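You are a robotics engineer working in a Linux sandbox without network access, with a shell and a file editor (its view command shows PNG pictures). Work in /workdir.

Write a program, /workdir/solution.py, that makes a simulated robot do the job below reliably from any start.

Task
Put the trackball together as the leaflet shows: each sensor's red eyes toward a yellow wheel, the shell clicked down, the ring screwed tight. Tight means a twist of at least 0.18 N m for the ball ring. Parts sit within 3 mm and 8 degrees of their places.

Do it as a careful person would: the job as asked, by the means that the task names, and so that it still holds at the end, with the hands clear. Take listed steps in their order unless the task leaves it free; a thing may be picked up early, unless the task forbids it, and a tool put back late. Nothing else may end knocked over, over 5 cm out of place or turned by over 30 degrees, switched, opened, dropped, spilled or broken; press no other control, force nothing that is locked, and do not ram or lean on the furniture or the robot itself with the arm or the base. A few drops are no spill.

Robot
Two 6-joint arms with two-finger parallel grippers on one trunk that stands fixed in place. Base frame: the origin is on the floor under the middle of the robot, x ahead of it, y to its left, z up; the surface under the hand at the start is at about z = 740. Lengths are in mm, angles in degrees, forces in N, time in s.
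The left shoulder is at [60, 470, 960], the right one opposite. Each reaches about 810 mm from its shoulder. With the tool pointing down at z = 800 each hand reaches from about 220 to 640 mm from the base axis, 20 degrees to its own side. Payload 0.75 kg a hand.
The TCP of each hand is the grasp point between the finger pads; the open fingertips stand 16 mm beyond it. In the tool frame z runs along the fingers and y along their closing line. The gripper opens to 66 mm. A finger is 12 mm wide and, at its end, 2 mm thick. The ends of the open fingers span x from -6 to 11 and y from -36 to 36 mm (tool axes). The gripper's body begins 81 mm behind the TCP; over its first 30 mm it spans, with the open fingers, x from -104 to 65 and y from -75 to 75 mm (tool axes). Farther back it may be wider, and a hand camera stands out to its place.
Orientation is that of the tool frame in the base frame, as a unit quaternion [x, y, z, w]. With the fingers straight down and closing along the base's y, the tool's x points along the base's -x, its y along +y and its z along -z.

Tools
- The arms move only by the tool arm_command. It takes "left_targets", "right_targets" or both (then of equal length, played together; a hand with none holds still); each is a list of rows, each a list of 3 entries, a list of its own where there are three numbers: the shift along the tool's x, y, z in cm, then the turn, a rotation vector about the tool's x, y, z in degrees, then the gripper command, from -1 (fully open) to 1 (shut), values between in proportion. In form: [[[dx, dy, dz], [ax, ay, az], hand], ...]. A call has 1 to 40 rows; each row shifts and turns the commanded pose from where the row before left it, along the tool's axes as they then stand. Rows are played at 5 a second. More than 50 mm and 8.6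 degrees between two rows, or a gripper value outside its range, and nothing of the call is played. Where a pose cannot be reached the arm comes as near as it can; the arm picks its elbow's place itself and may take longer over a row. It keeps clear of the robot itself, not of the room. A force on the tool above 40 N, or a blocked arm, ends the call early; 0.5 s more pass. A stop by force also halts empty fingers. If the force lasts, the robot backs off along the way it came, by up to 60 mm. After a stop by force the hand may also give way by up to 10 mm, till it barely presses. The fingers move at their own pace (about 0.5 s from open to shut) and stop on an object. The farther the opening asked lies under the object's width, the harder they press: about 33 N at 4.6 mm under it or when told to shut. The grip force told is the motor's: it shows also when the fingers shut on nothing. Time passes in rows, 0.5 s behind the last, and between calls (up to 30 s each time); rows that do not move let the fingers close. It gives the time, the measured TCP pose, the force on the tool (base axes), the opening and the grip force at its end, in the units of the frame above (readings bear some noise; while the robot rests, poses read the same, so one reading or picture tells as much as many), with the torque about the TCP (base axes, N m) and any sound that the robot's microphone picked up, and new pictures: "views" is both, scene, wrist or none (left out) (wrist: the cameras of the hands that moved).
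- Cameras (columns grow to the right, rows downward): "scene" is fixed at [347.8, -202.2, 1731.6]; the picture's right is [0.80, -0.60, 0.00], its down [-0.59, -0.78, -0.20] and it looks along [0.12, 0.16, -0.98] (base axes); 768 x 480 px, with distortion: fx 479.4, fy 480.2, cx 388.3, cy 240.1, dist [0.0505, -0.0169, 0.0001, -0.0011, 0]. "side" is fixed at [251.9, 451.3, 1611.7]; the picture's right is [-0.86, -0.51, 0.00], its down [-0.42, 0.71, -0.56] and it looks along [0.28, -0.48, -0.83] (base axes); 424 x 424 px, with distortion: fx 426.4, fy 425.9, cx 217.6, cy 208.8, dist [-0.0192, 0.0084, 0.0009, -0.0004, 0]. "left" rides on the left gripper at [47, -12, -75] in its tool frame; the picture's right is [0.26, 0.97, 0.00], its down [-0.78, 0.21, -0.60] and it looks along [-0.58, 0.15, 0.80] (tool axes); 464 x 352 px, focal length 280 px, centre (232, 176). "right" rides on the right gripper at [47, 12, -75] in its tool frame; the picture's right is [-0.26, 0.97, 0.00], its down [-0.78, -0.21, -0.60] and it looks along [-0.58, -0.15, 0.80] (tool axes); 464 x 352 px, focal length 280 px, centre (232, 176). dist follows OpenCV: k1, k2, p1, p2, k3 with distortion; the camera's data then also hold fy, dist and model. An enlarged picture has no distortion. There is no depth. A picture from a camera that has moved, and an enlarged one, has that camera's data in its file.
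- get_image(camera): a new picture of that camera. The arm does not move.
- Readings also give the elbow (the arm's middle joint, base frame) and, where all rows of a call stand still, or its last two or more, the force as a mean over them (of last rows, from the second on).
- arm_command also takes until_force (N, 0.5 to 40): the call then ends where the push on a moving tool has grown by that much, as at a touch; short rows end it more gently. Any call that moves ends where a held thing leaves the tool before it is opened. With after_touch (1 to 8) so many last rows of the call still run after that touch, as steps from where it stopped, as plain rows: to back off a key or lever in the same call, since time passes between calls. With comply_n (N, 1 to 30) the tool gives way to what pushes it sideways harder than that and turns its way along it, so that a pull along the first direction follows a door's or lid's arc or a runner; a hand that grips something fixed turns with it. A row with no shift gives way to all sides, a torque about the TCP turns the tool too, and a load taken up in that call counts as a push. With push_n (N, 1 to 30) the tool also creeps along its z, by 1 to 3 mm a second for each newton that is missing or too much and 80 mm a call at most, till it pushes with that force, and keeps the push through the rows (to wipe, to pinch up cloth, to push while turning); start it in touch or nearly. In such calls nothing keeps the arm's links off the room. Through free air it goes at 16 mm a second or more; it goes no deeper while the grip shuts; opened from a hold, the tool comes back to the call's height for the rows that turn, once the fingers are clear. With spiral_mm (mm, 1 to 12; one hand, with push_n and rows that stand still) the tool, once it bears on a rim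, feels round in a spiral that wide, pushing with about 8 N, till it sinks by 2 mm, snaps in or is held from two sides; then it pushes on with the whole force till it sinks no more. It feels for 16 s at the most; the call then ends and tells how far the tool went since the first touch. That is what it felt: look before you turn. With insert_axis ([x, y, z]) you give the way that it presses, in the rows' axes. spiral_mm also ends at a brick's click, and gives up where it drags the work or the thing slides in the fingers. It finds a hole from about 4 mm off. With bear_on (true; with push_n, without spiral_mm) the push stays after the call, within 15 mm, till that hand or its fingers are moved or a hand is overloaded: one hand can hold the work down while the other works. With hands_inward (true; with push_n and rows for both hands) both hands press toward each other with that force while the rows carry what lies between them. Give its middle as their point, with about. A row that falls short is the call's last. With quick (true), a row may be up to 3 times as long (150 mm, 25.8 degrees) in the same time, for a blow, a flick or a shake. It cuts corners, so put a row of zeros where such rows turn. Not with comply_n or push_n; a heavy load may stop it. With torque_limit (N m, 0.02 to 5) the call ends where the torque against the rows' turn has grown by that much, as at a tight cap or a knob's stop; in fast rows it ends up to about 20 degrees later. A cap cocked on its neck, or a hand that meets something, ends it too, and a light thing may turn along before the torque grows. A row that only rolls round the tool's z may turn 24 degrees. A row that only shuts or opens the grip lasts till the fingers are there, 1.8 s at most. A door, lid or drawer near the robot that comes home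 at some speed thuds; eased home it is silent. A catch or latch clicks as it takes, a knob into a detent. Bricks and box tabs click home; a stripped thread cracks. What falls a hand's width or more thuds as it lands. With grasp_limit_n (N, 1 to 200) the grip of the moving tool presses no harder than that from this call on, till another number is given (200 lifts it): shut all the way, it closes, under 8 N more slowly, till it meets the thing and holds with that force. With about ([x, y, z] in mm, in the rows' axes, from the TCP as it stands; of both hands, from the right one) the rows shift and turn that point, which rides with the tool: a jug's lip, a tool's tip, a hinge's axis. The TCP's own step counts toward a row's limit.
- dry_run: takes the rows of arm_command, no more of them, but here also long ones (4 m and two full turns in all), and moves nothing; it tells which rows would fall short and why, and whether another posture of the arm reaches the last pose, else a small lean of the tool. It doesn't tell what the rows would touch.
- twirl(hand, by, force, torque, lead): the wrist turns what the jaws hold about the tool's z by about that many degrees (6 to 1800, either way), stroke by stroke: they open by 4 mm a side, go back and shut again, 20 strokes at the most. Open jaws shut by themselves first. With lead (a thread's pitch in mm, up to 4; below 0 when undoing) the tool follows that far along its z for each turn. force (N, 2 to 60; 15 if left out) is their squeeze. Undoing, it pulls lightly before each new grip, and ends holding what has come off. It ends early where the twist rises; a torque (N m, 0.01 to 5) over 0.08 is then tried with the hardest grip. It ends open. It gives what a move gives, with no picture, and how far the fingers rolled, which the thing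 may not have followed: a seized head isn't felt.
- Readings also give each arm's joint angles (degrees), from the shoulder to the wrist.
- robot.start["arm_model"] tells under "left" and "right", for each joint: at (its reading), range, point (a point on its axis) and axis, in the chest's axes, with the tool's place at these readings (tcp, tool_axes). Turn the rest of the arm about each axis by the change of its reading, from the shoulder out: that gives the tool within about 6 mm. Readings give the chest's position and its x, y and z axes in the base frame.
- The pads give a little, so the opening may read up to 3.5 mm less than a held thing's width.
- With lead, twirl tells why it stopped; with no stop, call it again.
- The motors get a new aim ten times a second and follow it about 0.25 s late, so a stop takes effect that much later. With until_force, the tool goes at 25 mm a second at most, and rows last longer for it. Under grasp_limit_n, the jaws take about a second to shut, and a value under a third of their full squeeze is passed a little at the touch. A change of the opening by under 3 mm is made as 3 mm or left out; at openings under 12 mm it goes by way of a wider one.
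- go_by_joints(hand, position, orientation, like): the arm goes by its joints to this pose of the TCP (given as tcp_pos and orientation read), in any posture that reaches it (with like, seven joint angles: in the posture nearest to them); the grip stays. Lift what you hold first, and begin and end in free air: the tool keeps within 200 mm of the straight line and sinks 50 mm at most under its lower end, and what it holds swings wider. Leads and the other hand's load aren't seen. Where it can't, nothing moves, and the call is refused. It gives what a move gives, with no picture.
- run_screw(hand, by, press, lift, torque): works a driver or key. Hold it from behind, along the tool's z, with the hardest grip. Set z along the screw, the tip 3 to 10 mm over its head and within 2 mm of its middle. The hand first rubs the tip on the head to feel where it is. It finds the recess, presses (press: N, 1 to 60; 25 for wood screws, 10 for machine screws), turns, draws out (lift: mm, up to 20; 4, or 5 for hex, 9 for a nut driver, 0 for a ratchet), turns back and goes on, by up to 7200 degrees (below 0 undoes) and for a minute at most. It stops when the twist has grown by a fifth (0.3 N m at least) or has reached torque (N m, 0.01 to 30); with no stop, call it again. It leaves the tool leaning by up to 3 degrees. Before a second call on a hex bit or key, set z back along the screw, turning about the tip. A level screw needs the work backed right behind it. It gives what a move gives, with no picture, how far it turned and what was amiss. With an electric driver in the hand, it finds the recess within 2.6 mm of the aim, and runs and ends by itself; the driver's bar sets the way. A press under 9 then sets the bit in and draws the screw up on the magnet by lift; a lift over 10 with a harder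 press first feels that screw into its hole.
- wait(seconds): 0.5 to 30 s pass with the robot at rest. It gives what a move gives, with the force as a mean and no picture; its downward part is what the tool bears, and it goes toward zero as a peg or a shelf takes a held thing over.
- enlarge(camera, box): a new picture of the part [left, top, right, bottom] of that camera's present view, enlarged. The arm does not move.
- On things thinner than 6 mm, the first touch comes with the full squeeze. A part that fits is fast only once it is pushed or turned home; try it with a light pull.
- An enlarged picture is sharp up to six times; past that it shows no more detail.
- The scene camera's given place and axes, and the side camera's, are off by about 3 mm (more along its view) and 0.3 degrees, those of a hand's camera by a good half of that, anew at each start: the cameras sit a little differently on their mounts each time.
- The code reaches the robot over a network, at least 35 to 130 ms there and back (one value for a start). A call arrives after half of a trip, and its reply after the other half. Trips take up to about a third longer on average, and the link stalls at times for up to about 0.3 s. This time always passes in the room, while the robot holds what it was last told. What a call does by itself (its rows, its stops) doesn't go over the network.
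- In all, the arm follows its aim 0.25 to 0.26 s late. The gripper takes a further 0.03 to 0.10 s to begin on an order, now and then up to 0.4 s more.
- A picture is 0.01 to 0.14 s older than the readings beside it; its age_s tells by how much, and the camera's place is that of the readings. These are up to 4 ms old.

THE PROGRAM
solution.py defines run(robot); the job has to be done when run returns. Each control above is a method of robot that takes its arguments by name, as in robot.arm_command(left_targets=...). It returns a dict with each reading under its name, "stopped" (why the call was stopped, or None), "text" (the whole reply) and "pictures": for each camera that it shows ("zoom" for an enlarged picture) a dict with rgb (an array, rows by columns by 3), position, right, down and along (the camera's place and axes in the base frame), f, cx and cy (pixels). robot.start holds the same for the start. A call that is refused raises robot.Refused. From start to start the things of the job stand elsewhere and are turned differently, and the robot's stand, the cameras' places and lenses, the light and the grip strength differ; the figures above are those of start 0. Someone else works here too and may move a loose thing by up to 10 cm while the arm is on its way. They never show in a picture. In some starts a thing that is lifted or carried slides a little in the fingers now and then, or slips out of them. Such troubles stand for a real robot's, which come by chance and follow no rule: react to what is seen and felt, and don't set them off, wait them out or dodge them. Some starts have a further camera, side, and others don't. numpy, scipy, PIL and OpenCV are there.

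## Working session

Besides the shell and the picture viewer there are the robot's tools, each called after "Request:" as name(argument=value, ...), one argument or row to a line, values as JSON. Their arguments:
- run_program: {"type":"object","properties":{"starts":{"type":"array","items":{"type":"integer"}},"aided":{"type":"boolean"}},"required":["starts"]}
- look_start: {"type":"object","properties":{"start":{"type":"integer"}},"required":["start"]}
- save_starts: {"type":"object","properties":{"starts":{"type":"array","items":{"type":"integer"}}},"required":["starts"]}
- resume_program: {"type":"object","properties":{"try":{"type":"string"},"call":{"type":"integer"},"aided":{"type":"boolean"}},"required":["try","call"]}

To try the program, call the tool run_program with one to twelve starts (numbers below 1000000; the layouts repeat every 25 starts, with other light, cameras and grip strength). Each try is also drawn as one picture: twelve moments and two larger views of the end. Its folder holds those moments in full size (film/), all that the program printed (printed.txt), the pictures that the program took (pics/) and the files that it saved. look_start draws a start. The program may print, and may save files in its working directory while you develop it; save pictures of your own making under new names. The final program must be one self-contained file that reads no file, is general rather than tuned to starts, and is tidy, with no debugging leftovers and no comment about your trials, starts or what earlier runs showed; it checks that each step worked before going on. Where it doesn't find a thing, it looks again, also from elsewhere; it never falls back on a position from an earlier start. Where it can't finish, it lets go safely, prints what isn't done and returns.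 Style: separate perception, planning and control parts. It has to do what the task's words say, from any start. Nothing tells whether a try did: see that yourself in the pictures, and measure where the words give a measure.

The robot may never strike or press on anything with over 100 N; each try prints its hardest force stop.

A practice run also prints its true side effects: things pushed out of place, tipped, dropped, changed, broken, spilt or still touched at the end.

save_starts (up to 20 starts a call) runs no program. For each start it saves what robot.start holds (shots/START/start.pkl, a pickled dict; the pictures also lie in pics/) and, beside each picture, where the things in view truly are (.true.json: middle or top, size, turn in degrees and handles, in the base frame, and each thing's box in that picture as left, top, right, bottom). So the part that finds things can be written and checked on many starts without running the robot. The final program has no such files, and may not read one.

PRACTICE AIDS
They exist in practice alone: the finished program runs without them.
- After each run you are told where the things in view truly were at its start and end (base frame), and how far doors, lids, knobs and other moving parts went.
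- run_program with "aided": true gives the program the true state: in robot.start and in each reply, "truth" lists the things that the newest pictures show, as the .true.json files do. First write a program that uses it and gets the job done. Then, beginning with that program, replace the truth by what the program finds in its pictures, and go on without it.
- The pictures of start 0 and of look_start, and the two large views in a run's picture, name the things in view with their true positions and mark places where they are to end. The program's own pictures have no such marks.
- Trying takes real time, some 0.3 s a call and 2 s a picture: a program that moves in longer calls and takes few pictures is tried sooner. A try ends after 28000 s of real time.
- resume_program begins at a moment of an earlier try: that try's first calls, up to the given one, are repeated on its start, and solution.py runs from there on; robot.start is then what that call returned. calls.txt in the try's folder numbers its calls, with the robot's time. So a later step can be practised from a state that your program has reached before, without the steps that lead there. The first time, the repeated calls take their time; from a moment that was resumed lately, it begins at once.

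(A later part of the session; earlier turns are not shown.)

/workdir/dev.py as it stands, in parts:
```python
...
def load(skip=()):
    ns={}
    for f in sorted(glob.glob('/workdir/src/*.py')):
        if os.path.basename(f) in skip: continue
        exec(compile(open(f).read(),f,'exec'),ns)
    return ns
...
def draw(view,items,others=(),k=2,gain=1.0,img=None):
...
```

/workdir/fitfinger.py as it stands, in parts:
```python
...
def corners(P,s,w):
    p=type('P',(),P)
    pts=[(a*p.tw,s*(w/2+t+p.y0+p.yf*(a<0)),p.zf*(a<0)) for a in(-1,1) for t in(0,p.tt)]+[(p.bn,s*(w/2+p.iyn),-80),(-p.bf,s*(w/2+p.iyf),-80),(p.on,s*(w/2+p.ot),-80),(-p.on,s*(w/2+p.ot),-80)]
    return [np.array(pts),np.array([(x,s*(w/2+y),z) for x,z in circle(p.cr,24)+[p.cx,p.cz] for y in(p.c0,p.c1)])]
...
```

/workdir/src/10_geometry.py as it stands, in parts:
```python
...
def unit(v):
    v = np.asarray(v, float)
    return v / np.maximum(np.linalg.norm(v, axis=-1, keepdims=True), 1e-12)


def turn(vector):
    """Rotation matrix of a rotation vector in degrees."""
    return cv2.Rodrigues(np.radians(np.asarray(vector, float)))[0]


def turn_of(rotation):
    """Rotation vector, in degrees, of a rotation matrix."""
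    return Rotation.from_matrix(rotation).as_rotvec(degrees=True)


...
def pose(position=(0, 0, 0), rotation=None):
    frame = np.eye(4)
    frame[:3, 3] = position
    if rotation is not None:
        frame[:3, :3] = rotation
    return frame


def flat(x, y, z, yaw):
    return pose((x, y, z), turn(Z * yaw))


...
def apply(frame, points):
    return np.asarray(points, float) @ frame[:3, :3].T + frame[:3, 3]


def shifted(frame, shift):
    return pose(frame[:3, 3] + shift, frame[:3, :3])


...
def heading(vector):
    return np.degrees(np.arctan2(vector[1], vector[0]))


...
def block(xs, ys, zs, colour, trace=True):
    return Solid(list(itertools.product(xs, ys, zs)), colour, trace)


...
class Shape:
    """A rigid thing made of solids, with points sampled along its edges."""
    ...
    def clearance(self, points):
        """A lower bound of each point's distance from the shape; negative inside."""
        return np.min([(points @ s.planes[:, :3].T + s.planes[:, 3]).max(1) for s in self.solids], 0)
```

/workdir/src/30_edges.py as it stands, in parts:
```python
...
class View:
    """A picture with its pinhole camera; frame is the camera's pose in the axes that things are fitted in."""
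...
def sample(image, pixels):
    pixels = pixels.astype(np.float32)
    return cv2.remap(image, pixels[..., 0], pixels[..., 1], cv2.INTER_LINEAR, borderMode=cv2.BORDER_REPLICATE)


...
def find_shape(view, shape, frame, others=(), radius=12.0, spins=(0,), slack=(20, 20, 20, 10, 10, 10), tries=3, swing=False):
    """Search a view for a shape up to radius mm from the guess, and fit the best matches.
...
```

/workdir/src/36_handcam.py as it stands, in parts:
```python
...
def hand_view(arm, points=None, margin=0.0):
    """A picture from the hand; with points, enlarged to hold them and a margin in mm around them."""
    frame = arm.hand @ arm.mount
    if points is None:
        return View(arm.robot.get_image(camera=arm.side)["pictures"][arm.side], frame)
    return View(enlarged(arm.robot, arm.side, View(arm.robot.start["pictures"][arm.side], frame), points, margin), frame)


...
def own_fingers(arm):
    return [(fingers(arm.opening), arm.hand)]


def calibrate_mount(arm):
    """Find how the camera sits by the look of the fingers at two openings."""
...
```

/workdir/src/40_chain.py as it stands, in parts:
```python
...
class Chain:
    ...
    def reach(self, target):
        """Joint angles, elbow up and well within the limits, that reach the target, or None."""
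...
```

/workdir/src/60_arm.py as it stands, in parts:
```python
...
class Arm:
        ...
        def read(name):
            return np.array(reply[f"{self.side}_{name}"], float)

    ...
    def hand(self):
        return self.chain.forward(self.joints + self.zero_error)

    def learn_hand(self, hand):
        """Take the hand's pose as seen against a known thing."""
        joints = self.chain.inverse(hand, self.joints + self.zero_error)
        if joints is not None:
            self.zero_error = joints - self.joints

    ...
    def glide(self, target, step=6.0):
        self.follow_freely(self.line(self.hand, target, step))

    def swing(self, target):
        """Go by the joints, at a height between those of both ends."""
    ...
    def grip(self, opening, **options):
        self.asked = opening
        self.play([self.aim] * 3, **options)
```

View /workdir/start0/pics/000_scene.png

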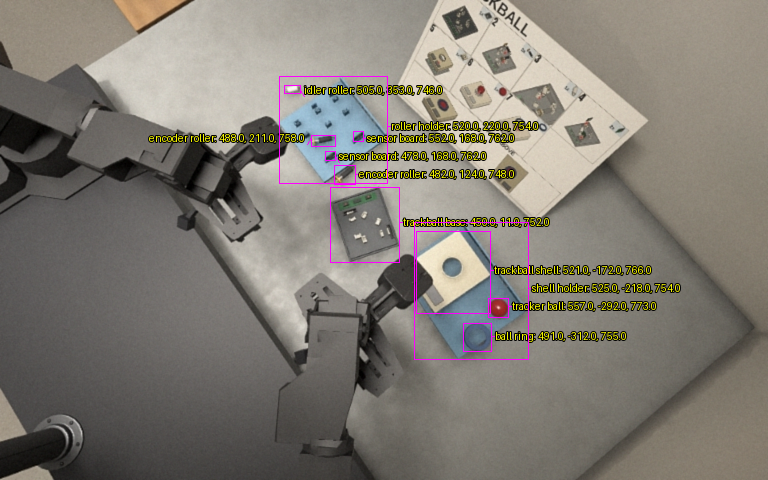

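```bash
cd /workdir; ls v | head -80; cat mont.py showlog.py truths.py; python3 truths.py 0 20; ls runs/019_start20 runs/009_start20; cat runs/009_start20/printed.txt | head -30
```

```text
a.png
b.png
c.png
enc.png
idl.png
rh.png
ring.png
sen.png
shell.png
import sys,cv2,numpy as np
def mont(ims,cols,w=None):
    ims=[cv2.imread(i) if isinstance(i,str) else i for i in ims]
    if w: ims=[cv2.resize(i,(w,int(i.shape[0]*w/i.shape[1])),interpolation=cv2.INTER_AREA if w<i.shape[1] else cv2.INTER_CUBIC) for i in ims]
    H=max(i.shape[0] for i in ims);W=max(i.shape[1] for i in ims)
    rows=(len(ims)+cols-1)//cols
    o=np.zeros((rows*H,cols*W,3),np.uint8)
    for k,i in enumerate(ims):
        o[k//cols*H:k//cols*H+i.shape[0],k%cols*W:k%cols*W+i.shape[1]]=i
    return o
if __name__=='__main__':
    cv2.imwrite(sys.argv[1],mont(sys.argv[4:],int(sys.argv[2]),int(sys.argv[3]) or None))
import sys,pickle,cv2,re
from mont import mont
L=pickle.load(open(sys.argv[1]+'/log.pkl','rb'))
ims=[l['pic']['rgb'][...,::-1] for l in L if l['pic'] and re.fullmatch(sys.argv[2],l['tag'])]
cv2.imwrite(sys.argv[3],mont(ims,int(sys.argv[4]),int(sys.argv[5]) if len(sys.argv)>5 else None))
import json,glob,sys
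for s in map(int,sys.argv[1:]):
    print('--',s, [c for c in ('scene','side','left','right') if glob.glob(f'shots/{s}/pics/000_{c}.png')])
    seen=[]
    for c in ('scene','side','left','right'):
        try: t=json.load(open(f'shots/{s}/pics/000_{c}.true.json'))
        except: continue
        for th in t['things']:
            k=(th['name'],tuple(th['centre']))
            if k in seen: continue
            seen.append(k)
            print('  ',th['name'].ljust(16),th['centre'],th['size'],'yaw',th['yaw'],'tilt',th['tilt'],th['foot_top_z'],{a:b for a,b in th.items() if a not in('name','centre','size','yaw','tilt','foot_top_z','box')})
-- 0 ['scene', 'side', 'left', 'right']
   trackball base   [450.0, 11.0, 752.0] [110.0, 135.0, 24.0] yaw 162.0 tilt 0 [740.0, 763.0] {}
   encoder roller   [482.0, 124.0, 748.0] [52.0, 20.0, 20.0] yaw 6.0 tilt 10 [734.0, 762.0] {}
   sensor board     [552.0, 168.0, 762.0] [6.0, 24.0, 24.0] yaw -90.0 tilt 2 [750.0, 774.0] {}
   encoder roller   [488.0, 211.0, 758.0] [52.0, 20.0, 20.0] yaw -23.0 tilt 68 [742.0, 773.0] {}
   sensor board     [478.0, 168.0, 762.0] [6.0, 24.0, 24.0] yaw -90.0 tilt 2 [750.0, 774.0] {}
   idler roller     [505.0, 353.0, 746.0] [35.0, 12.0, 12.0] yaw -20.0 tilt 56 [738.0, 754.0] {}
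   tracker ball     [557.0, -292.0, 773.0] [38.0, 38.0, 38.0] yaw -93.0 tilt 0 [754.0, 792.0] {}
   trackball shell  [521.0, -172.0, 766.0] [110.0, 135.0, 32.0] yaw -93.0 tilt 0 [750.0, 782.0] {}
   ball ring        [491.0, -312.0, 755.0] [54.0, 54.0, 10.0] yaw 76.0 tilt 0 [750.0, 760.0] {}
   shell holder     [525.0, -218.0, 754.0] [220.0, 170.0, 28.0] yaw -93.0 tilt 0 [740.0, 768.0] {}
   roller holder    [520.0, 220.0, 754.0] [170.0, 170.0, 28.0] yaw -90.0 tilt 0 [740.0, 768.0] {}
-- 20 ['scene', 'side', 'left', 'right']
   trackball base   [439.0, 23.0, 752.0] [110.0, 135.0, 24.0] yaw -171.0 tilt 0 [740.0, 763.0] {}
   encoder roller   [469.0, 116.0, 748.0] [52.0, 20.0, 20.0] yaw -2.0 tilt 124 [731.0, 764.0] {}
   sensor board     [577.0, 166.0, 762.0] [6.0, 24.0, 24.0] yaw -93.0 tilt 2 [750.0, 774.0] {}
   encoder roller   [552.0, 396.0, 748.0] [52.0, 20.0, 20.0] yaw -52.0 tilt 19 [733.0, 763.0] {}
   sensor board     [503.0, 170.0, 762.0] [6.0, 24.0, 24.0] yaw -93.0 tilt 2 [750.0, 774.0] {}
   idler roller     [520.0, 234.0, 756.0] [35.0, 12.0, 12.0] yaw -75.0 tilt 0 [750.0, 762.0] {}
   tracker ball     [544.0, -283.0, 773.0] [38.0, 38.0, 38.0] yaw -102.0 tilt 0 [754.0, 792.0] {}
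   trackball shell  [497.0, -147.0, 766.0] [110.0, 135.0, 32.0] yaw -15.0 tilt 6 [740.0, 791.0] {}
   ball ring        [454.0, -308.0, 753.0] [54.0, 54.0, 10.0] yaw 167.0 tilt 19 [740.0, 767.0] {}
   shell holder     [524.0, -205.0, 754.0] [220.0, 170.0, 28.0] yaw -102.0 tilt 0 [740.0, 768.0] {}
   roller holder    [548.0, 220.0, 754.0] [170.0, 170.0, 28.0] yaw -93.0 tilt 0 [740.0, 768.0] {}
runs/009_start20:
calls.txt
film
film.png
log.pkl
pics
printed.txt
solution.py

runs/019_start20:
calls.txt
film
film.png
pics
printed.txt
solution.py
{'at': [53.35, 23.88, 0.0, 68.03, 0.13, 89.34, 53.12], 'range': [[-175.0, 175.0], [-104.0, 70.0], [0.0, 0.0], [2.0, 178.0], [-175.0, 175.0], [-105.0, 126.0], [-175.0, 175.0]], 'point': [[60.0, 470.0, -48.0], [60.0, 470.0, 0.0], [60.0, 470.0, 0.0], [165.0, 328.9, 250.2], [284.3, 168.5, 243.5], [344.0, 88.3, 240.2], [342.5, 90.0, 135.5]], 'axis': [[0.0, 0.0, -1.0], [0.8023, 0.597, 0.0], [0.0, 0.0, 0.0], [0.8023, 0.597, 0.0], [-0.5966, 0.8018, 0.0333], [0.8022, 0.597, -0.0022], [0.0147, -0.0161, 0.9998]], 'slides': [False, False, False, False, False, False, False], 'tcp': [341.1, 91.6, 40.5], 'tool_axes': [[-0.9999, 0.0031, 0.014], [0.0033, 0.9999, 0.0161], [-0.0139, 0.0161, -0.9998]]}
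```

```bash
cd /workdir; cat fitbase2.py fitparts2.py | cut -c1-260; python3 - <<'E'
import json
t=json.load(open('/workdir/shots/20/pics/000_scene.true.json'))
print({k:(v if k!='things' else [x['name'] for x in v]) for k,v in t.items()})
E
cat runs/019_start20/calls.txt | head -5 | cut -c1-300
```

```text
from fitbase import *
import time
def tool(l,h=None): h=h or l['hand']; r=l['reply']; return pose(r[h+'_tcp_pos'],Rotation.from_quat(r[h+'_orientation']).as_matrix())
sh=Shape(make(P),0.7); F=flat(439,23,740,-171); groups=[]; FG=fingers(66)
for run in('006','007'):
    for l in pickle.load(open(f'runs/{run}_start20/log.pkl','rb')):
        if l['tag'] in('basez','scene','side'):
            v=View(l['pic']); oth=[(FG,tool(l)@pose((1.5,-.4,18.5)))] if l['tag']=='basez' else []
            t=time.time(); r=find_shape(v,sh,F,oth,radius=28,spins=(-3,0,3),swing=True)
            E=r.frame@inv(F); C=inv(E)@v.frame
            print(l['tag'],round(r.score,2),r.count,'%.2fs'%(time.time()-t),'cam true-read',C[:3,3]-v.frame[:3,3],turn_of(inv(E)[:3,:3]),r.spread)
            groups.append(dict(views=[v],frame=r.frame,others=oth))
        if l['tag']=='clip': groups[-1].setdefault('clips',[]).append(View(l['pic'],groups[-1]['views'][0].frame))
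free=[k for k in P if k not in('hx','hy')]
P=refine(make,P,free,groups,rounds=(5,4,3,3))
sh=Shape(make(P),.7)
for g in list(groups):
    for v in g.get('clips',[]):
        r=fit_shape([v],sh,g['frame'],g['others'],reaches=(12,8,5),slack=(1,1,1,.05,.05,.05)); groups.append(dict(views=[v],frame=r.frame,others=g['others'],slack=(.3,.3,.3,.02,.02,.02)))
P=refine(make,P,free,groups,rounds=(6,4,3,2),spacing=.4)
pickle.dump(P,open('baseP.pkl','wb'))
sh=Shape(make(P),.5)
cv2.imwrite('v/a.png',mont([draw(groups[i]['views'][0],[(sh,groups[i]['frame'])],groups[i]['others'],k=1.35,gain=1.4) for i in(0,2,4,-3,-4,-7,-8,-9,-10)],3))
from fitparts import *
import fitbase
print({k:v for k,v in L[30]['reply'].items() if k.startswith('left')}); print({k:v for k,v in L[30]['pic'].items() if k!='rgb'})
def m_sen(P):
    S=[block((-P['t'],P['t']),(-12,12),(-12,12),GREEN),block((P['t'],P['bx']),(-P['by'],P['by']),(P['z0'],P['z1']),BLACK)]
    H=[block((s*P['si'],s*P['so']),(-P['sl'],P['sl']),(-12,P['st']),SLATE) for s in(-1,1)]+[block((-P['so'],P['so']),(s*P['sil'],s*P['sl']),(-12,P['st']),SLATE) for s in(-1,1)]
    return S+[h.moved(pose((P['dx'],P['dy'],0))@pose((0,0,-12),turn(Y*P['lean']))@pose((0,0,12))) for h in H]
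P,g=go('sen',m_sen,dict(t=.8,bx=4.5,by=6,z0=3,z1=10.5,si=1.5,so=4.2,sl=15.7,st=-6,sil=12.7,dx=0,dy=0,lean=0),flat(503,170,762,-93),['t','bx','by','z0','z1','si','so','sl','st','sil','dx','dy','lean'],rounds=(8,6,4,3,3),slack=(20,20,20,3,3,3))
sh=Shape(m_sen(P),.4); ims=[]
for x in g[2:]:
    v=x['views'][0]; c=v.project(x['frame'][:3,3]); im=draw(v,[(sh,x['frame'])],k=2,gain=1.3); u=(c*2).astype(int); ims.append(im[max(u[1]-160,0):u[1]+180,u[0]-190:u[0]+190])
def m_ring(P): return tube(P['ri'],P['ro'],(P['z0'],P['z1']),BLUE)+[prism(2,(0,P['z0']),s.corners[::2,:2],BLUE) for s in tube(23,P['ro'],(0,1),BLUE)]
def m_ring(P): return [prism(2,(0,P['z1']),s.corners[::2,:2],BLUE) for s in tube(23,P['ro'],(0,1),BLUE)]+tube(P['ri'],23,(P['z0'],P['z1']),BLUE)
P,g=go('ring',m_ring,dict(ri=17.2,z0=7,z1=10,ro=26.8),pose((454,-308,753),turn(turn(Z*-102)@Y*19))@pose((0,0,-5)),['ri','z0','z1'])
sh=Shape(m_ring(P),.4)
for x in g[1:]:
    v=x['views'][0]; c=v.project(apply(x['frame'],(0,0,5))); im=draw(v,[(sh,x['frame'])],k=1.5,gain=1.3); u=(c*1.5).astype(int); ims.append(im[max(u[1]-160,0):u[1]+180,u[0]-190:u[0]+190])
cv2.imwrite('v/a.png',mont(ims,4))
def m_rh(P):
    S=[block((-85,85),(-85,85),(0,10),SKY),block((-85,85),(P['wy'],85),(10,28),SKY)]
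    def cradle(a,b): return [block((a,b),(-P['w'],P['w']),(10,P['seat']),SLATE)]+[prism(0,(a,b),[(s*3.3,P['seat']),(s*P['w'],P['seat']),(s*P['w'],P['top']),(s*4.55,P['top']),(s*3.3,P['top']-2)],SLATE) for s in(-1,1)]
    def wall(a,b): return [prism(1,(-P['w'],P['w']),[(a,10),(b,10),(b,P['top']),(a+np.sign(b-a)*1.17,P['top']),(a,P['top']-2)],SLATE)]
    enc=cradle(-16.1,-11)+cradle(21,26.6)+wall(26.5,28.6)+wall(-26.5,-28.6)
    idl=cradle(12.45,18.1)+cradle(-18.1,-12.45)+wall(18,20.1)+wall(-18,-20.1)
    for y in('y0','y1'): S+=[s.moved(flat(P['ex'],P[y],0,0)) for s in enc]
    S+=[s.moved(flat(P['ix'],P['y2'],0,0)) for s in idl]
    H=[block((s*1.4,s*4.3),(-15.6,15.6),(10,16),SLATE) for s in(-1,1)]+[block((-4.3,4.3),(s*12.6,s*15.6),(10,16),SLATE) for s in(-1,1)]+[block((-.8,.8),(-12,12),(10,34),GREEN)]
    for y in('s0','s1'): S+=[s.moved(flat(P['sx'],P[y],0,0)) for s in H]
    return S
P,g=go('rh',m_rh,dict(wy=81,w=6.4,seat=20,top=26.5,ex=-39,y0=45,y1=-2,y2=-54,ix=-41,sx=52,s0=32,s1=-42),flat(548,220,740,-93),['wy','w','seat','top','ex','y0','y1','y2','ix','sx','s0','s1'],rounds=(8,6,4,3,3),sp=.8,slack=(20,20,3,.5,.5,3),extra=('idl_scene','i
sh=Shape(m_rh(P),.8)
cv2.imwrite('v/b.png',mont([draw(x['views'][0],[(sh,x['frame'])],k=1) for x in g[:2]],2))
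{'time_s': 0.0, 'things': ['trackball base', 'encoder roller', 'sensor board', 'encoder roller', 'sensor board', 'idler roller', 'tracker ball', 'trackball shell', 'ball ring', 'shell holder', 'roller holder']}
1 3.8 s arm_command
2 6.4 s arm_command
3 9.2 s arm_command
4 10.5 s arm_command
5 11.7 s arm_command
```

```bash
cd /workdir; python3 - <<'E'
import pickle,numpy as np
np.set_printoptions(suppress=True,precision=0,linewidth=200)
for s in range(25):
    d=pickle.load(open(f'shots/{s}/start.pkl','rb'))
    p=d['pictures']
    print(s,np.array(p['scene']['position']),round(p['scene']['f']),'side',np.array(p['side']['position']) if 'side' in p else None, np.array(d['left_tcp_pos']),np.array(d['right_tcp_pos']),np.array(d['chest position']))
print(d.keys()); print({k:v for k,v in p['scene'].items() if k!='rgb'})
E
python3 mont.py v/a.png 2 700 runs/009_start20/film/$(ls runs/009_start20/film | sed -n 4p) runs/009_start20/film/$(ls runs/009_start20/film | sed -n 8p); ls runs/009_start20/film
```

```text
0 [ 348. -202. 1732.] 479 side [ 252.  451. 1612.] [ 278.   81. 1048.] [ 308. -173. 1081.] [  0.   0. 960.]
1 [ 265.  -85. 1712.] 635 side [ 470.  605. 1456.] [ 275.   92. 1051.] [ 273.  -95. 1068.] [  0.  -0. 960.]
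2 [ 246. -263. 1696.] 570 side [ 166.  406. 1610.] [ 325.  139. 1008.] [ 320. -148. 1006.] [  0.   0. 960.]
3 [ 208. -128. 1702.] 635 side [ 395.  705. 1349.] [ 273.   97. 1053.] [ 311. -168. 1062.] [  0.  -0. 960.]
4 [ 276. -244. 1719.] 530 side [ 126.  831. 1592.] [ 274.   96. 1076.] [ 363. -207. 1033.] [  0.   0. 960.]
5 [ 338. -153. 1708.] 467 side [ 777.  518. 1462.] [ 321.  150. 1054.] [ 328. -130. 1016.] [ -0.  -0. 960.]
6 [ 475.    1. 1736.] 491 side [ 116.  559. 1385.] [ 281.   68. 1057.] [ 394. -215. 1022.] [ -0.   0. 960.]
7 [ 267. -229. 1708.] 557 side [  86.  878. 1522.] [ 345.   74. 1034.] [ 367. -199. 1005.] [ -0.   0. 960.]
8 [ 243.  -35. 1702.] 506 side [ 757.  419. 1488.] [337. 104. 982.] [ 448. -311. 1017.] [ -0.  -0. 960.]
9 [ 633. -101. 1721.] 569 side [ 128. -404. 1549.] [ 330.  127. 1041.] [ 408. -212.  987.] [ -0.  -0. 960.]
10 [ 647.  210. 1718.] 514 side [ 396.  700. 1388.] [ 331.  124. 1032.] [ 373. -187.  977.] [ -0.  -0. 960.]
11 [ 493.  177. 1712.] 459 side [  24.  732. 1712.] [ 341.   92. 1012.] [ 433. -260.  994.] [ -0.   0. 960.]
12 [ 813.   57. 2100.] 635 side [ 335. -469. 1631.] [ 335.  110. 1003.] [ 316. -160. 1038.] [  0.   0. 960.]
13 [ 765.  -36. 1671.] 576 side [  45.  507. 1845.] [ 348.   58. 1019.] [ 346. -235. 1076.] [ -0.  -0. 960.]
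14 [ 738. -522. 1528.] 530 side [  63.  688. 1781.] [377. 180. 993.] [ 378. -176.  972.] [ -0.  -0. 960.]
15 [ 272.  -28. 1778.] 631 side [  62.  628. 1912.] [ 272.  100. 1056.] [ 325. -139. 1037.] [  0.   0. 960.]
16 [ 307.  277. 1711.] 471 side [  62.  972. 1528.] [ 263.  122. 1067.] [ 322. -146. 1017.] [  0.  -0. 960.]
17 [ 533.   11. 1753.] 506 side [ 243.  745. 1247.] [ 267.  110. 1076.] [ 319. -152. 1058.] [ -0.  -0. 960.]
18 [ 160.    6. 2100.] 635 side [ 682.  561. 1526.] [339. 100. 970.] [ 326. -135. 1014.] [  0.   0. 960.]
19 [ 490.   17. 1751.] 496 side [ 120.  914. 1504.] [ 346.   68. 1032.] [ 403. -298. 1064.] [ -0.   0. 960.]
20 [ 683.  -40. 1759.] 519 side [ 156. -365. 1634.] [ 341.   92. 1000.] [ 367. -198. 1002.] [  0.   0. 960.]
21 [ 294.  228. 1680.] 499 side [ 813. -521. 1466.] [ 343.   82. 1015.] [ 326. -136.  997.] [ -0.   0. 960.]
22 [ 512.  142. 1721.] 433 side [ -62.  695. 1734.] [ 340.   96. 1006.] [ 380. -173.  992.] [  0.  -0. 960.]
23 [ 280.  -97. 1684.] 543 side [ 672.  499. 1455.] [ 264.  119. 1077.] [ 263. -122. 1079.] [  0.   0. 960.]
24 [ 267.  225. 1682.] 471 side [ 724.  577. 1443.] [ 330.  128. 1034.] [ 375. -182. 1005.] [ -0.  -0. 960.]
dict_keys(['stopped', 'text', 'time_s', 'left_tcp_pos', 'left_orientation', 'left_ft_force', 'left_wrist_torque', 'left_gripper_width', 'left_grip_force', 'left_joint angles', 'left_elbow', 'right_tcp_pos', 'right_orientation', 'right_ft_force', 'right_wrist_torque', 'right_gripper_width', 'right_grip_force', 'right_joint angles', 'right_elbow', 'chest position', 'chest axes', 'pictures', 'arm_model'])
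{'position': array([ 267.,  225., 1682.]), 'right': array([-1., -1.,  0.]), 'down': array([-1.,  1., -0.]), 'along': array([ 0., -0., -1.]), 'f': 471.0, 'cx': 388.3, 'cy': 240.1, 'fy': 471.8, 'dist': array([ 0., -0.,  0., -0.,  0.]), 'model': 'radial', 'age_s': 0.088}
00_0s.png
01_6s.png
02_11s.png
03_16s.png
04_21s.png
05_26s.png
06_32s.png
07_37s.png
08_42s.png
09_47s.png
10_58s.png
11_58s.png
```

View /workdir/v/a.png

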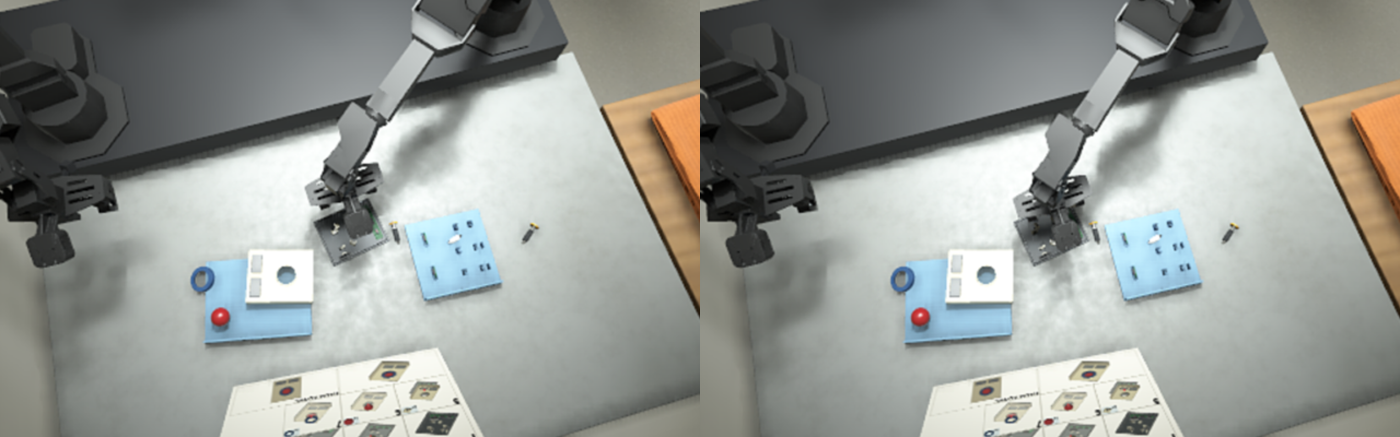

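```bash
cd /workdir; cat > /tmp/deck.py <<'E'
import sys; sys.path.insert(0,'/workdir')
from dev import *
for s in (20,13,9,12,10):
    d=pickle.load(open(f'shots/{s}/start.pkl','rb')); p=d['pictures']['scene']; v=View(p)
    K=np.array([[p['f'],0,p['cx']],[0,p['fy'],p['cy']],[0,0,1]])
    xs=np.arange(330,-50,-2.0); out=[]
    pts=np.array([[x,y,740] for x in xs for y in np.linspace(-60,60,7)])
    loc=apply(inv(v.frame),pts); px=cv2.projectPoints(loc,np.zeros(3),np.zeros(3),K,np.array(p['dist']))[0].reshape(len(xs),7,2)
    g=np.median(sample(p['rgb'].mean(2).astype(np.float32),px),1)
    dg=np.diff(np.log(g+5)); k=np.argsort(-np.abs(dg))[:8]
    print(s,p['position'],sorted([(int(xs[i]-1),round(float(dg[i]),2)) for i in k]))
E
python3 /tmp/deck.py
```

```text
20 [ 683.   -39.6 1759. ] [(121, 0.18), (123, 0.53), (125, 0.32), (159, 0.4), (163, -0.18), (167, -0.2), (171, -0.28), (173, -0.46)]
13 [ 765.2  -35.8 1671. ] [(59, 0.21), (107, 0.44), (109, 0.34), (153, 0.29), (155, 0.3), (169, -0.25), (171, -0.34), (173, -0.32)]
9 [ 633.1 -100.8 1721.4] [(131, 0.22), (165, 0.07), (169, -0.06), (171, -0.07), (173, -0.08), (175, -0.15), (177, -0.39), (179, -0.24)]
12 [ 812.6   56.6 2099.5] [(129, 0.29), (131, 0.71), (163, 0.24), (169, -0.15), (171, -0.16), (173, -0.24), (175, -0.24), (177, -0.16)]
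10 [ 647.1  210.4 1717.7] [(35, 0.62), (113, 0.57), (139, 0.75), (145, 0.63), (147, -0.63), (149, -0.59), (151, -0.5), (201, -0.58)]
```

```bash
cd /workdir
cat > src/45_room.py <<'E'
# ----------------------------------------------------------------------------- planning: room for the hand

DECK = Shape([block((-200, 170), (-650, 650), (0, 815), INK, False)])


class Thing:
    def __init__(self, name, shape, frame):
        self.name, self.shape, self.frame = name, shape, frame

    @property
    def body(self):
        return self.shape, self.frame

    @property
    def place(self):
        return self.frame[:3, 3]


def grid(xs, ys, z, spacing):
    xs, ys = (np.linspace(a, b, int(abs(b - a) / spacing) + 2) for a, b in (xs, ys))
    return np.array([(x, y, z) for x in xs for y in ys])


def finger_points():
    """Points over one finger whose gripping face lies at y = 0."""
    rings = []
    for height in np.r_[0:24:2.0, 24:81:7.0]:
        xs, ys = (-5 - 0.37 * height, 5 + 0.2 * height), (0.09 * height, 2 + 0.445 * height)
        ring = grid(xs, ys, -height, 2.5 if height < 24 else 8.0)
        rings.append(ring[np.isin(ring[:, 0], xs) | np.isin(ring[:, 1], ys)])
    return np.concatenate(rings)


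FINGER_POINTS = finger_points()
BODY_POINTS = np.concatenate([grid((-107, 63), (-75, 75), z, 15.0) for z in (-99, -129)] + [grid((25, 85), (-45, 45), -82, 15.0)])


def room(hand, opening, bodies, reach=25.0):
    """How far the fingers, and how far the gripper's body, keep from the table and from the bodies."""
    side = FINGER_POINTS + Y * opening / 2
    return [distance(apply(hand, points), bodies, reach) for points in (np.r_[side, side * [1, -1, 1]], BODY_POINTS)]


def distance(points, bodies, reach=25.0):
    least = min(reach, points[:, 2].min() - TABLE)
    for shape, frame in bodies:
        local = apply(inv(frame), points)
        local = local[((local > shape.corners.min(0) - least) & (local < shape.corners.max(0) + least)).all(1)]
        if len(local):
            least = min(least, shape.clearance(local).min())
        if least < 0:
            break
    return least


def backed(hand, by):
    return hand @ pose(-Z * by)
E
cat > lab.py <<'E'
from dev import *
import time
SHAPES={'trackball base':BASE,'encoder roller':ENCODER,'sensor board':SENSOR,'idler roller':IDLER,'trackball shell':SHELL,'ball ring':RING,'shell holder':SHELL_HOLDER,'roller holder':ROLLER_HOLDER}
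DROP={'trackball base':12,'trackball shell':16,'ball ring':5,'shell holder':14,'roller holder':14}
def truth_things(reply):
    out=[]
    for t in reply['truth'] if isinstance(reply['truth'],list) else reply['truth']['things']:
        if t['name'] in SHAPES or t['name']=='tracker ball':
            c=np.array(t['centre'],float); c[2]-=DROP.get(t['name'],0)
            out.append(Thing(t['name'],SHAPES.get(t['name']),flat(*c,t['yaw'])))
    return out
N=[0]
def note(tag,view,items=(),others=(),k=1.5):
    N[0]+=1
    cv2.imwrite('dbg_%02d_%s.jpg'%(N[0],tag),draw(view,items,others,k=k,gain=1.3))
    pickle.dump((view.picture,view.frame,[f for s,f in items]),open('dbg_%02d_%s.pkl'%(N[0],tag),'wb'))
def fmt(F): return '[%.1f %.1f %.1f | %.1f %.1f yaw %.1f]'%(*F[:3,3],*np.degrees(np.arcsin(F[2,:2])),heading(F[:3,0]))
def rel(A,B):
    D=inv(A)@B; return '(%.2f %.2f %.2f | %.1f %.1f %.1f)'%(*D[:3,3],*turn_of(D[:3,:3]))
E
cat > exp3.py <<'E'
from lab import *
def see_base(arm,base,first,tag='base'):
    view=hand_view(arm,apply(base.frame,BASE.corners),25 if first else 5)
    oth=own_fingers(arm)
    fit=find_shape(view,BASE,base.frame,oth,radius=28 if first else 8,spins=(-4,0,4) if first else (0,),swing=first)
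    note(tag,view,[(BASE,fit.frame)],oth)
    level=base.frame if first else flat(*fit.frame[:2,3],TABLE,heading(fit.frame[:3,0]))
    print(tag,'%.2f'%fit.score,fmt(fit.frame),rel(base.frame,fit.frame))
    arm.learn_hand(level@inv(fit.frame)@arm.hand); base.frame=level
def run(robot):
    L=Arm(robot,'left'); R=Arm(robot,'right')
    R.swing(pose([250,-450,980],DOWN)); 
    print('mount',calibrate_mount(L))
    L.swing(pose([250,450,980],DOWN))
    T=truth_things(robot.get_image(camera='scene')); base=[t for t in T if t.shape is BASE][0]
    bodies=[t.body for t in T if t.shape not in (None,BASE)]
    best=None
    for seat,xs in [(IDLER_SEAT,(16.3,-16.3))]+[(s,(24.8,)) for s in ENCODER_SEATS]:
        for x,flip,tilt in itertools.product(xs,(0,180),range(0,50,5)):
            g=seat@pose((x,0,-6),turn(Z*flip)@turn(Y*-tilt)@DOWN)
            h=base.frame@g
            if L.chain.reach(h) is None or L.chain.reach(shifted(h,50*Z)) is None: continue
            f,b=room(h,26,bodies+[base.body])
            if f<1.5 or b<10: continue
            c=tilt+np.linalg.norm(g[:2,3])*.3
            if best is None or c<best[0]: best=(c,g,tilt,f,b)
    c,g,tilt,f,b=best; print('grasp',tilt,f,b,g[:3,3])
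    L.grip(26)
    L.swing(shifted(base.frame@g,80*Z)); see_base(L,base,True); print(L.zero_error)
    L.glide(shifted(base.frame@g,20*Z)); see_base(L,base,False); print(L.zero_error)
    L.glide(base.frame@g,3); print('at',rel(base.frame@g,L.hand)); L.grip(0); print('width',L.opening,L.force)
    hold=inv(L.hand)@base.frame
    L.glide(shifted(L.hand,25*Z),4)
    view=hand_view(L); fit=find_shape(view,BASE,L.hand@hold,own_fingers(L),radius=8); note('held',view,[(BASE,fit.frame)],own_fingers(L)); print('held %.2f'%fit.score,rel(L.hand@hold,fit.frame),L.force)
    hold=inv(L.hand)@fit.frame
    goal=flat(310,20,TABLE,heading(base.frame[:3,0])+50)
    L.glide(shifted(goal,20*Z)@inv(hold),8); L.glide(shifted(goal,-1*Z)@inv(hold),3)
    base.frame=flat(*(L.hand@hold)[:2,3],TABLE,heading((L.hand@hold)[:3,0])); L.grip(26); L.glide(shifted(L.hand,40*Z)); see_base(L,base,False); print(L.zero_error)
    L.swing(pose([250,450,980],DOWN))
E
cat > solution.py <<'E'
import sys; sys.path.insert(0,'/workdir')
from exp3 import run
E
```

```text
(no output)
```

Request:
run_program(
  starts=[20],
  aided=true,
)

```text
start 20: the program crashed; ended at 15 s after 8 calls; force stops 0; side effects: none; picture: runs/020_start20/film.png
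truly, at the start (base frame, mm): trackball base middle [439.0, 23.0, 752.0], turned -171.0 degrees; encoder roller middle [469.0, 116.0, 748.0], turned -2.0 degrees; sensor board middle [577.0, 166.0, 762.0], turned -93.0 degrees; encoder roller middle [552.0, 396.0, 748.0], turned -52.0 degrees; sensor board middle [503.0, 170.0, 762.0], turned -93.0 degrees; idler roller middle [520.0, 234.0, 756.0], turned -75.0 degrees; tracker ball middle [544.0, -283.0, 773.0], turned -102.0 degrees; trackball shell middle [497.0, -147.0, 766.0], turned -15.0 degrees; ball ring middle [454.0, -308.0, 753.0], turned 167.0 degrees; shell holder middle [524.0, -205.0, 754.0], turned -102.0 degrees; roller holder middle [548.0, 220.0, 754.0], turned -93.0 degrees
truly, at the end (base frame, mm): trackball base middle [439.0, 23.0, 752.0], turned -171.0 degrees; encoder roller middle [469.0, 116.0, 748.0], turned -2.0 degrees; sensor board middle [577.0, 166.0, 762.0], turned -93.0 degrees; encoder roller middle [552.0, 396.0, 748.0], turned -52.0 degrees; sensor board middle [503.0, 170.0, 762.0], turned -93.0 degrees; idler roller middle [520.0, 234.0, 756.0], turned -75.0 degrees; tracker ball middle [544.0, -283.0, 773.0], turned -102.0 degrees; trackball shell middle [497.0, -147.0, 766.0], turned -15.0 degrees; ball ring middle [454.0, -308.0, 753.0], turned 167.0 degrees; shell holder middle [524.0, -205.0, 754.0], turned -102.0 degrees
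mount 0.8465491923641704
grasp 0 2.3653986666481757 25.0 [ -4.07 -14.48  14.  ]
Traceback (most recent call last):
  File "/workdir/exp3.py", line 29, in run
    L.swing(shifted(base.frame@g,80*Z)); see_base(L,base,True); print(L.zero_error)
    ~~~~~~~^^^^^^^^^^^^^^^^^^^^^^^^^^^^
  File "/workdir/src/60_arm.py", line 109, in swing
    raise Setback(f"the {self.side} arm cannot reach")
Setback: the left arm cannot reach
```

```bash
cd /workdir; python3 - <<'E'
import re
p='src/40_chain.py'; s=open(p).read()
s+='''
    def leaning(self, target):
        """The target, leaned away from the shoulder no more than it takes to reach it, or None."""
        across = unit(np.cross(target[:3, 3] - self.points[1], Z))
        for lean in range(0, 61, 3):
            hand = pose(target[:3, 3], turn(across * lean) @ target[:3, :3])
            if self.reach(hand) is not None:
                return hand
        return None
'''
open(p,'w').write(s)
E
sed -i 's/L.swing(shifted(base.frame@g,80\*Z))/L.swing(L.chain.leaning(shifted(base.frame@g,80*Z)))/' exp3.py
```

```text
(no output)
```

Request:
run_program(
  starts=[20],
  aided=true,
)

```text
start 20: the program ran to its end; ended at 55 s after 23 calls; force stops 0; side effects: none; picture: runs/021_start20/film.png
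truly, at the start (base frame, mm): trackball base middle [439.0, 23.0, 752.0], turned -171.0 degrees; encoder roller middle [469.0, 116.0, 748.0], turned -2.0 degrees; sensor board middle [577.0, 166.0, 762.0], turned -93.0 degrees; encoder roller middle [552.0, 396.0, 748.0], turned -52.0 degrees; sensor board middle [503.0, 170.0, 762.0], turned -93.0 degrees; idler roller middle [520.0, 234.0, 756.0], turned -75.0 degrees; tracker ball middle [544.0, -283.0, 773.0], turned -102.0 degrees; trackball shell middle [497.0, -147.0, 766.0], turned -15.0 degrees; ball ring middle [454.0, -308.0, 753.0], turned 167.0 degrees; shell holder middle [524.0, -205.0, 754.0], turned -102.0 degrees; roller holder middle [548.0, 220.0, 754.0], turned -93.0 degrees
truly, at the end (base frame, mm): trackball base middle [307.0, 35.0, 752.0], turned -121.0 degrees; encoder roller middle [470.0, 128.0, 748.0], turned -13.0 degrees; sensor board middle [577.0, 166.0, 762.0], turned -93.0 degrees; encoder roller middle [552.0, 396.0, 748.0], turned -52.0 degrees; sensor board middle [503.0, 170.0, 762.0], turned -93.0 degrees; idler roller middle [520.0, 234.0, 756.0], turned -75.0 degrees; tracker ball middle [544.0, -283.0, 773.0], turned -102.0 degrees; trackball shell middle [497.0, -147.0, 766.0], turned -15.0 degrees; ball ring middle [454.0, -308.0, 753.0], turned 167.0 degrees; shell holder middle [524.0, -205.0, 754.0], turned -102.0 degrees
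mount 0.8458149779735683
grasp 0 2.3653986666481757 25.0 [ -4.07 -14.48  14.  ]
base 0.68 [437.1 16.9 740.2 | -3.2 2.3 yaw -172.4] (2.82 5.72 0.17 | 2.3 3.2 -1.4)
[ -1.3    5.31 -10.35   1.48   8.69   0.04]
base 0.65 [443.9 19.1 738.2 | 2.0 -0.7 yaw -170.9] (-4.26 4.63 -1.82 | -0.7 -2.0 0.1)
[-0.71  3.1  -6.25  0.09  5.12  1.06]
at (-0.29 0.59 1.58 | 0.2 0.2 -0.1)
width 12.4 [-8.9  9.5  2.1]
held 0.75 (0.74 -1.62 -0.32 | 0.5 0.9 0.6) [  6.   -6.  -15.4]
base 0.71 [313.2 22.0 742.4 | -1.3 0.1 yaw -120.9] (-0.64 -0.26 2.37 | 0.1 1.3 -0.1)
[-1.39  2.86 -5.25  1.49  3.87 -0.26]
```

```bash
cd /workdir; python3 mont.py v/a.png 2 600 runs/021_start20/dbg_*.jpg; cat runs/021_start20/calls.txt | tr '\n' ';'
```

```text
1 4.4 s arm_command;2 6.0 s arm_command;3 6.0 s get_image;4 7.4 s arm_command;5 7.5 s get_image;6 13.0 s arm_command;7 13.0 s get_image;8 14.5 s arm_command;9 23.1 s arm_command;10 26.1 s arm_command;11 26.2 s enlarge;12 29.4 s arm_command;13 29.4 s enlarge;14 32.1 s arm_command;15 33.5 s arm_command;16 35.9 s arm_command;17 36.0 s get_image;18 40.7 s arm_command;19 42.5 s arm_command;20 43.8 s arm_command;21 46.2 s arm_command;22 46.3 s enlarge;23 55.0 s arm_command;
```

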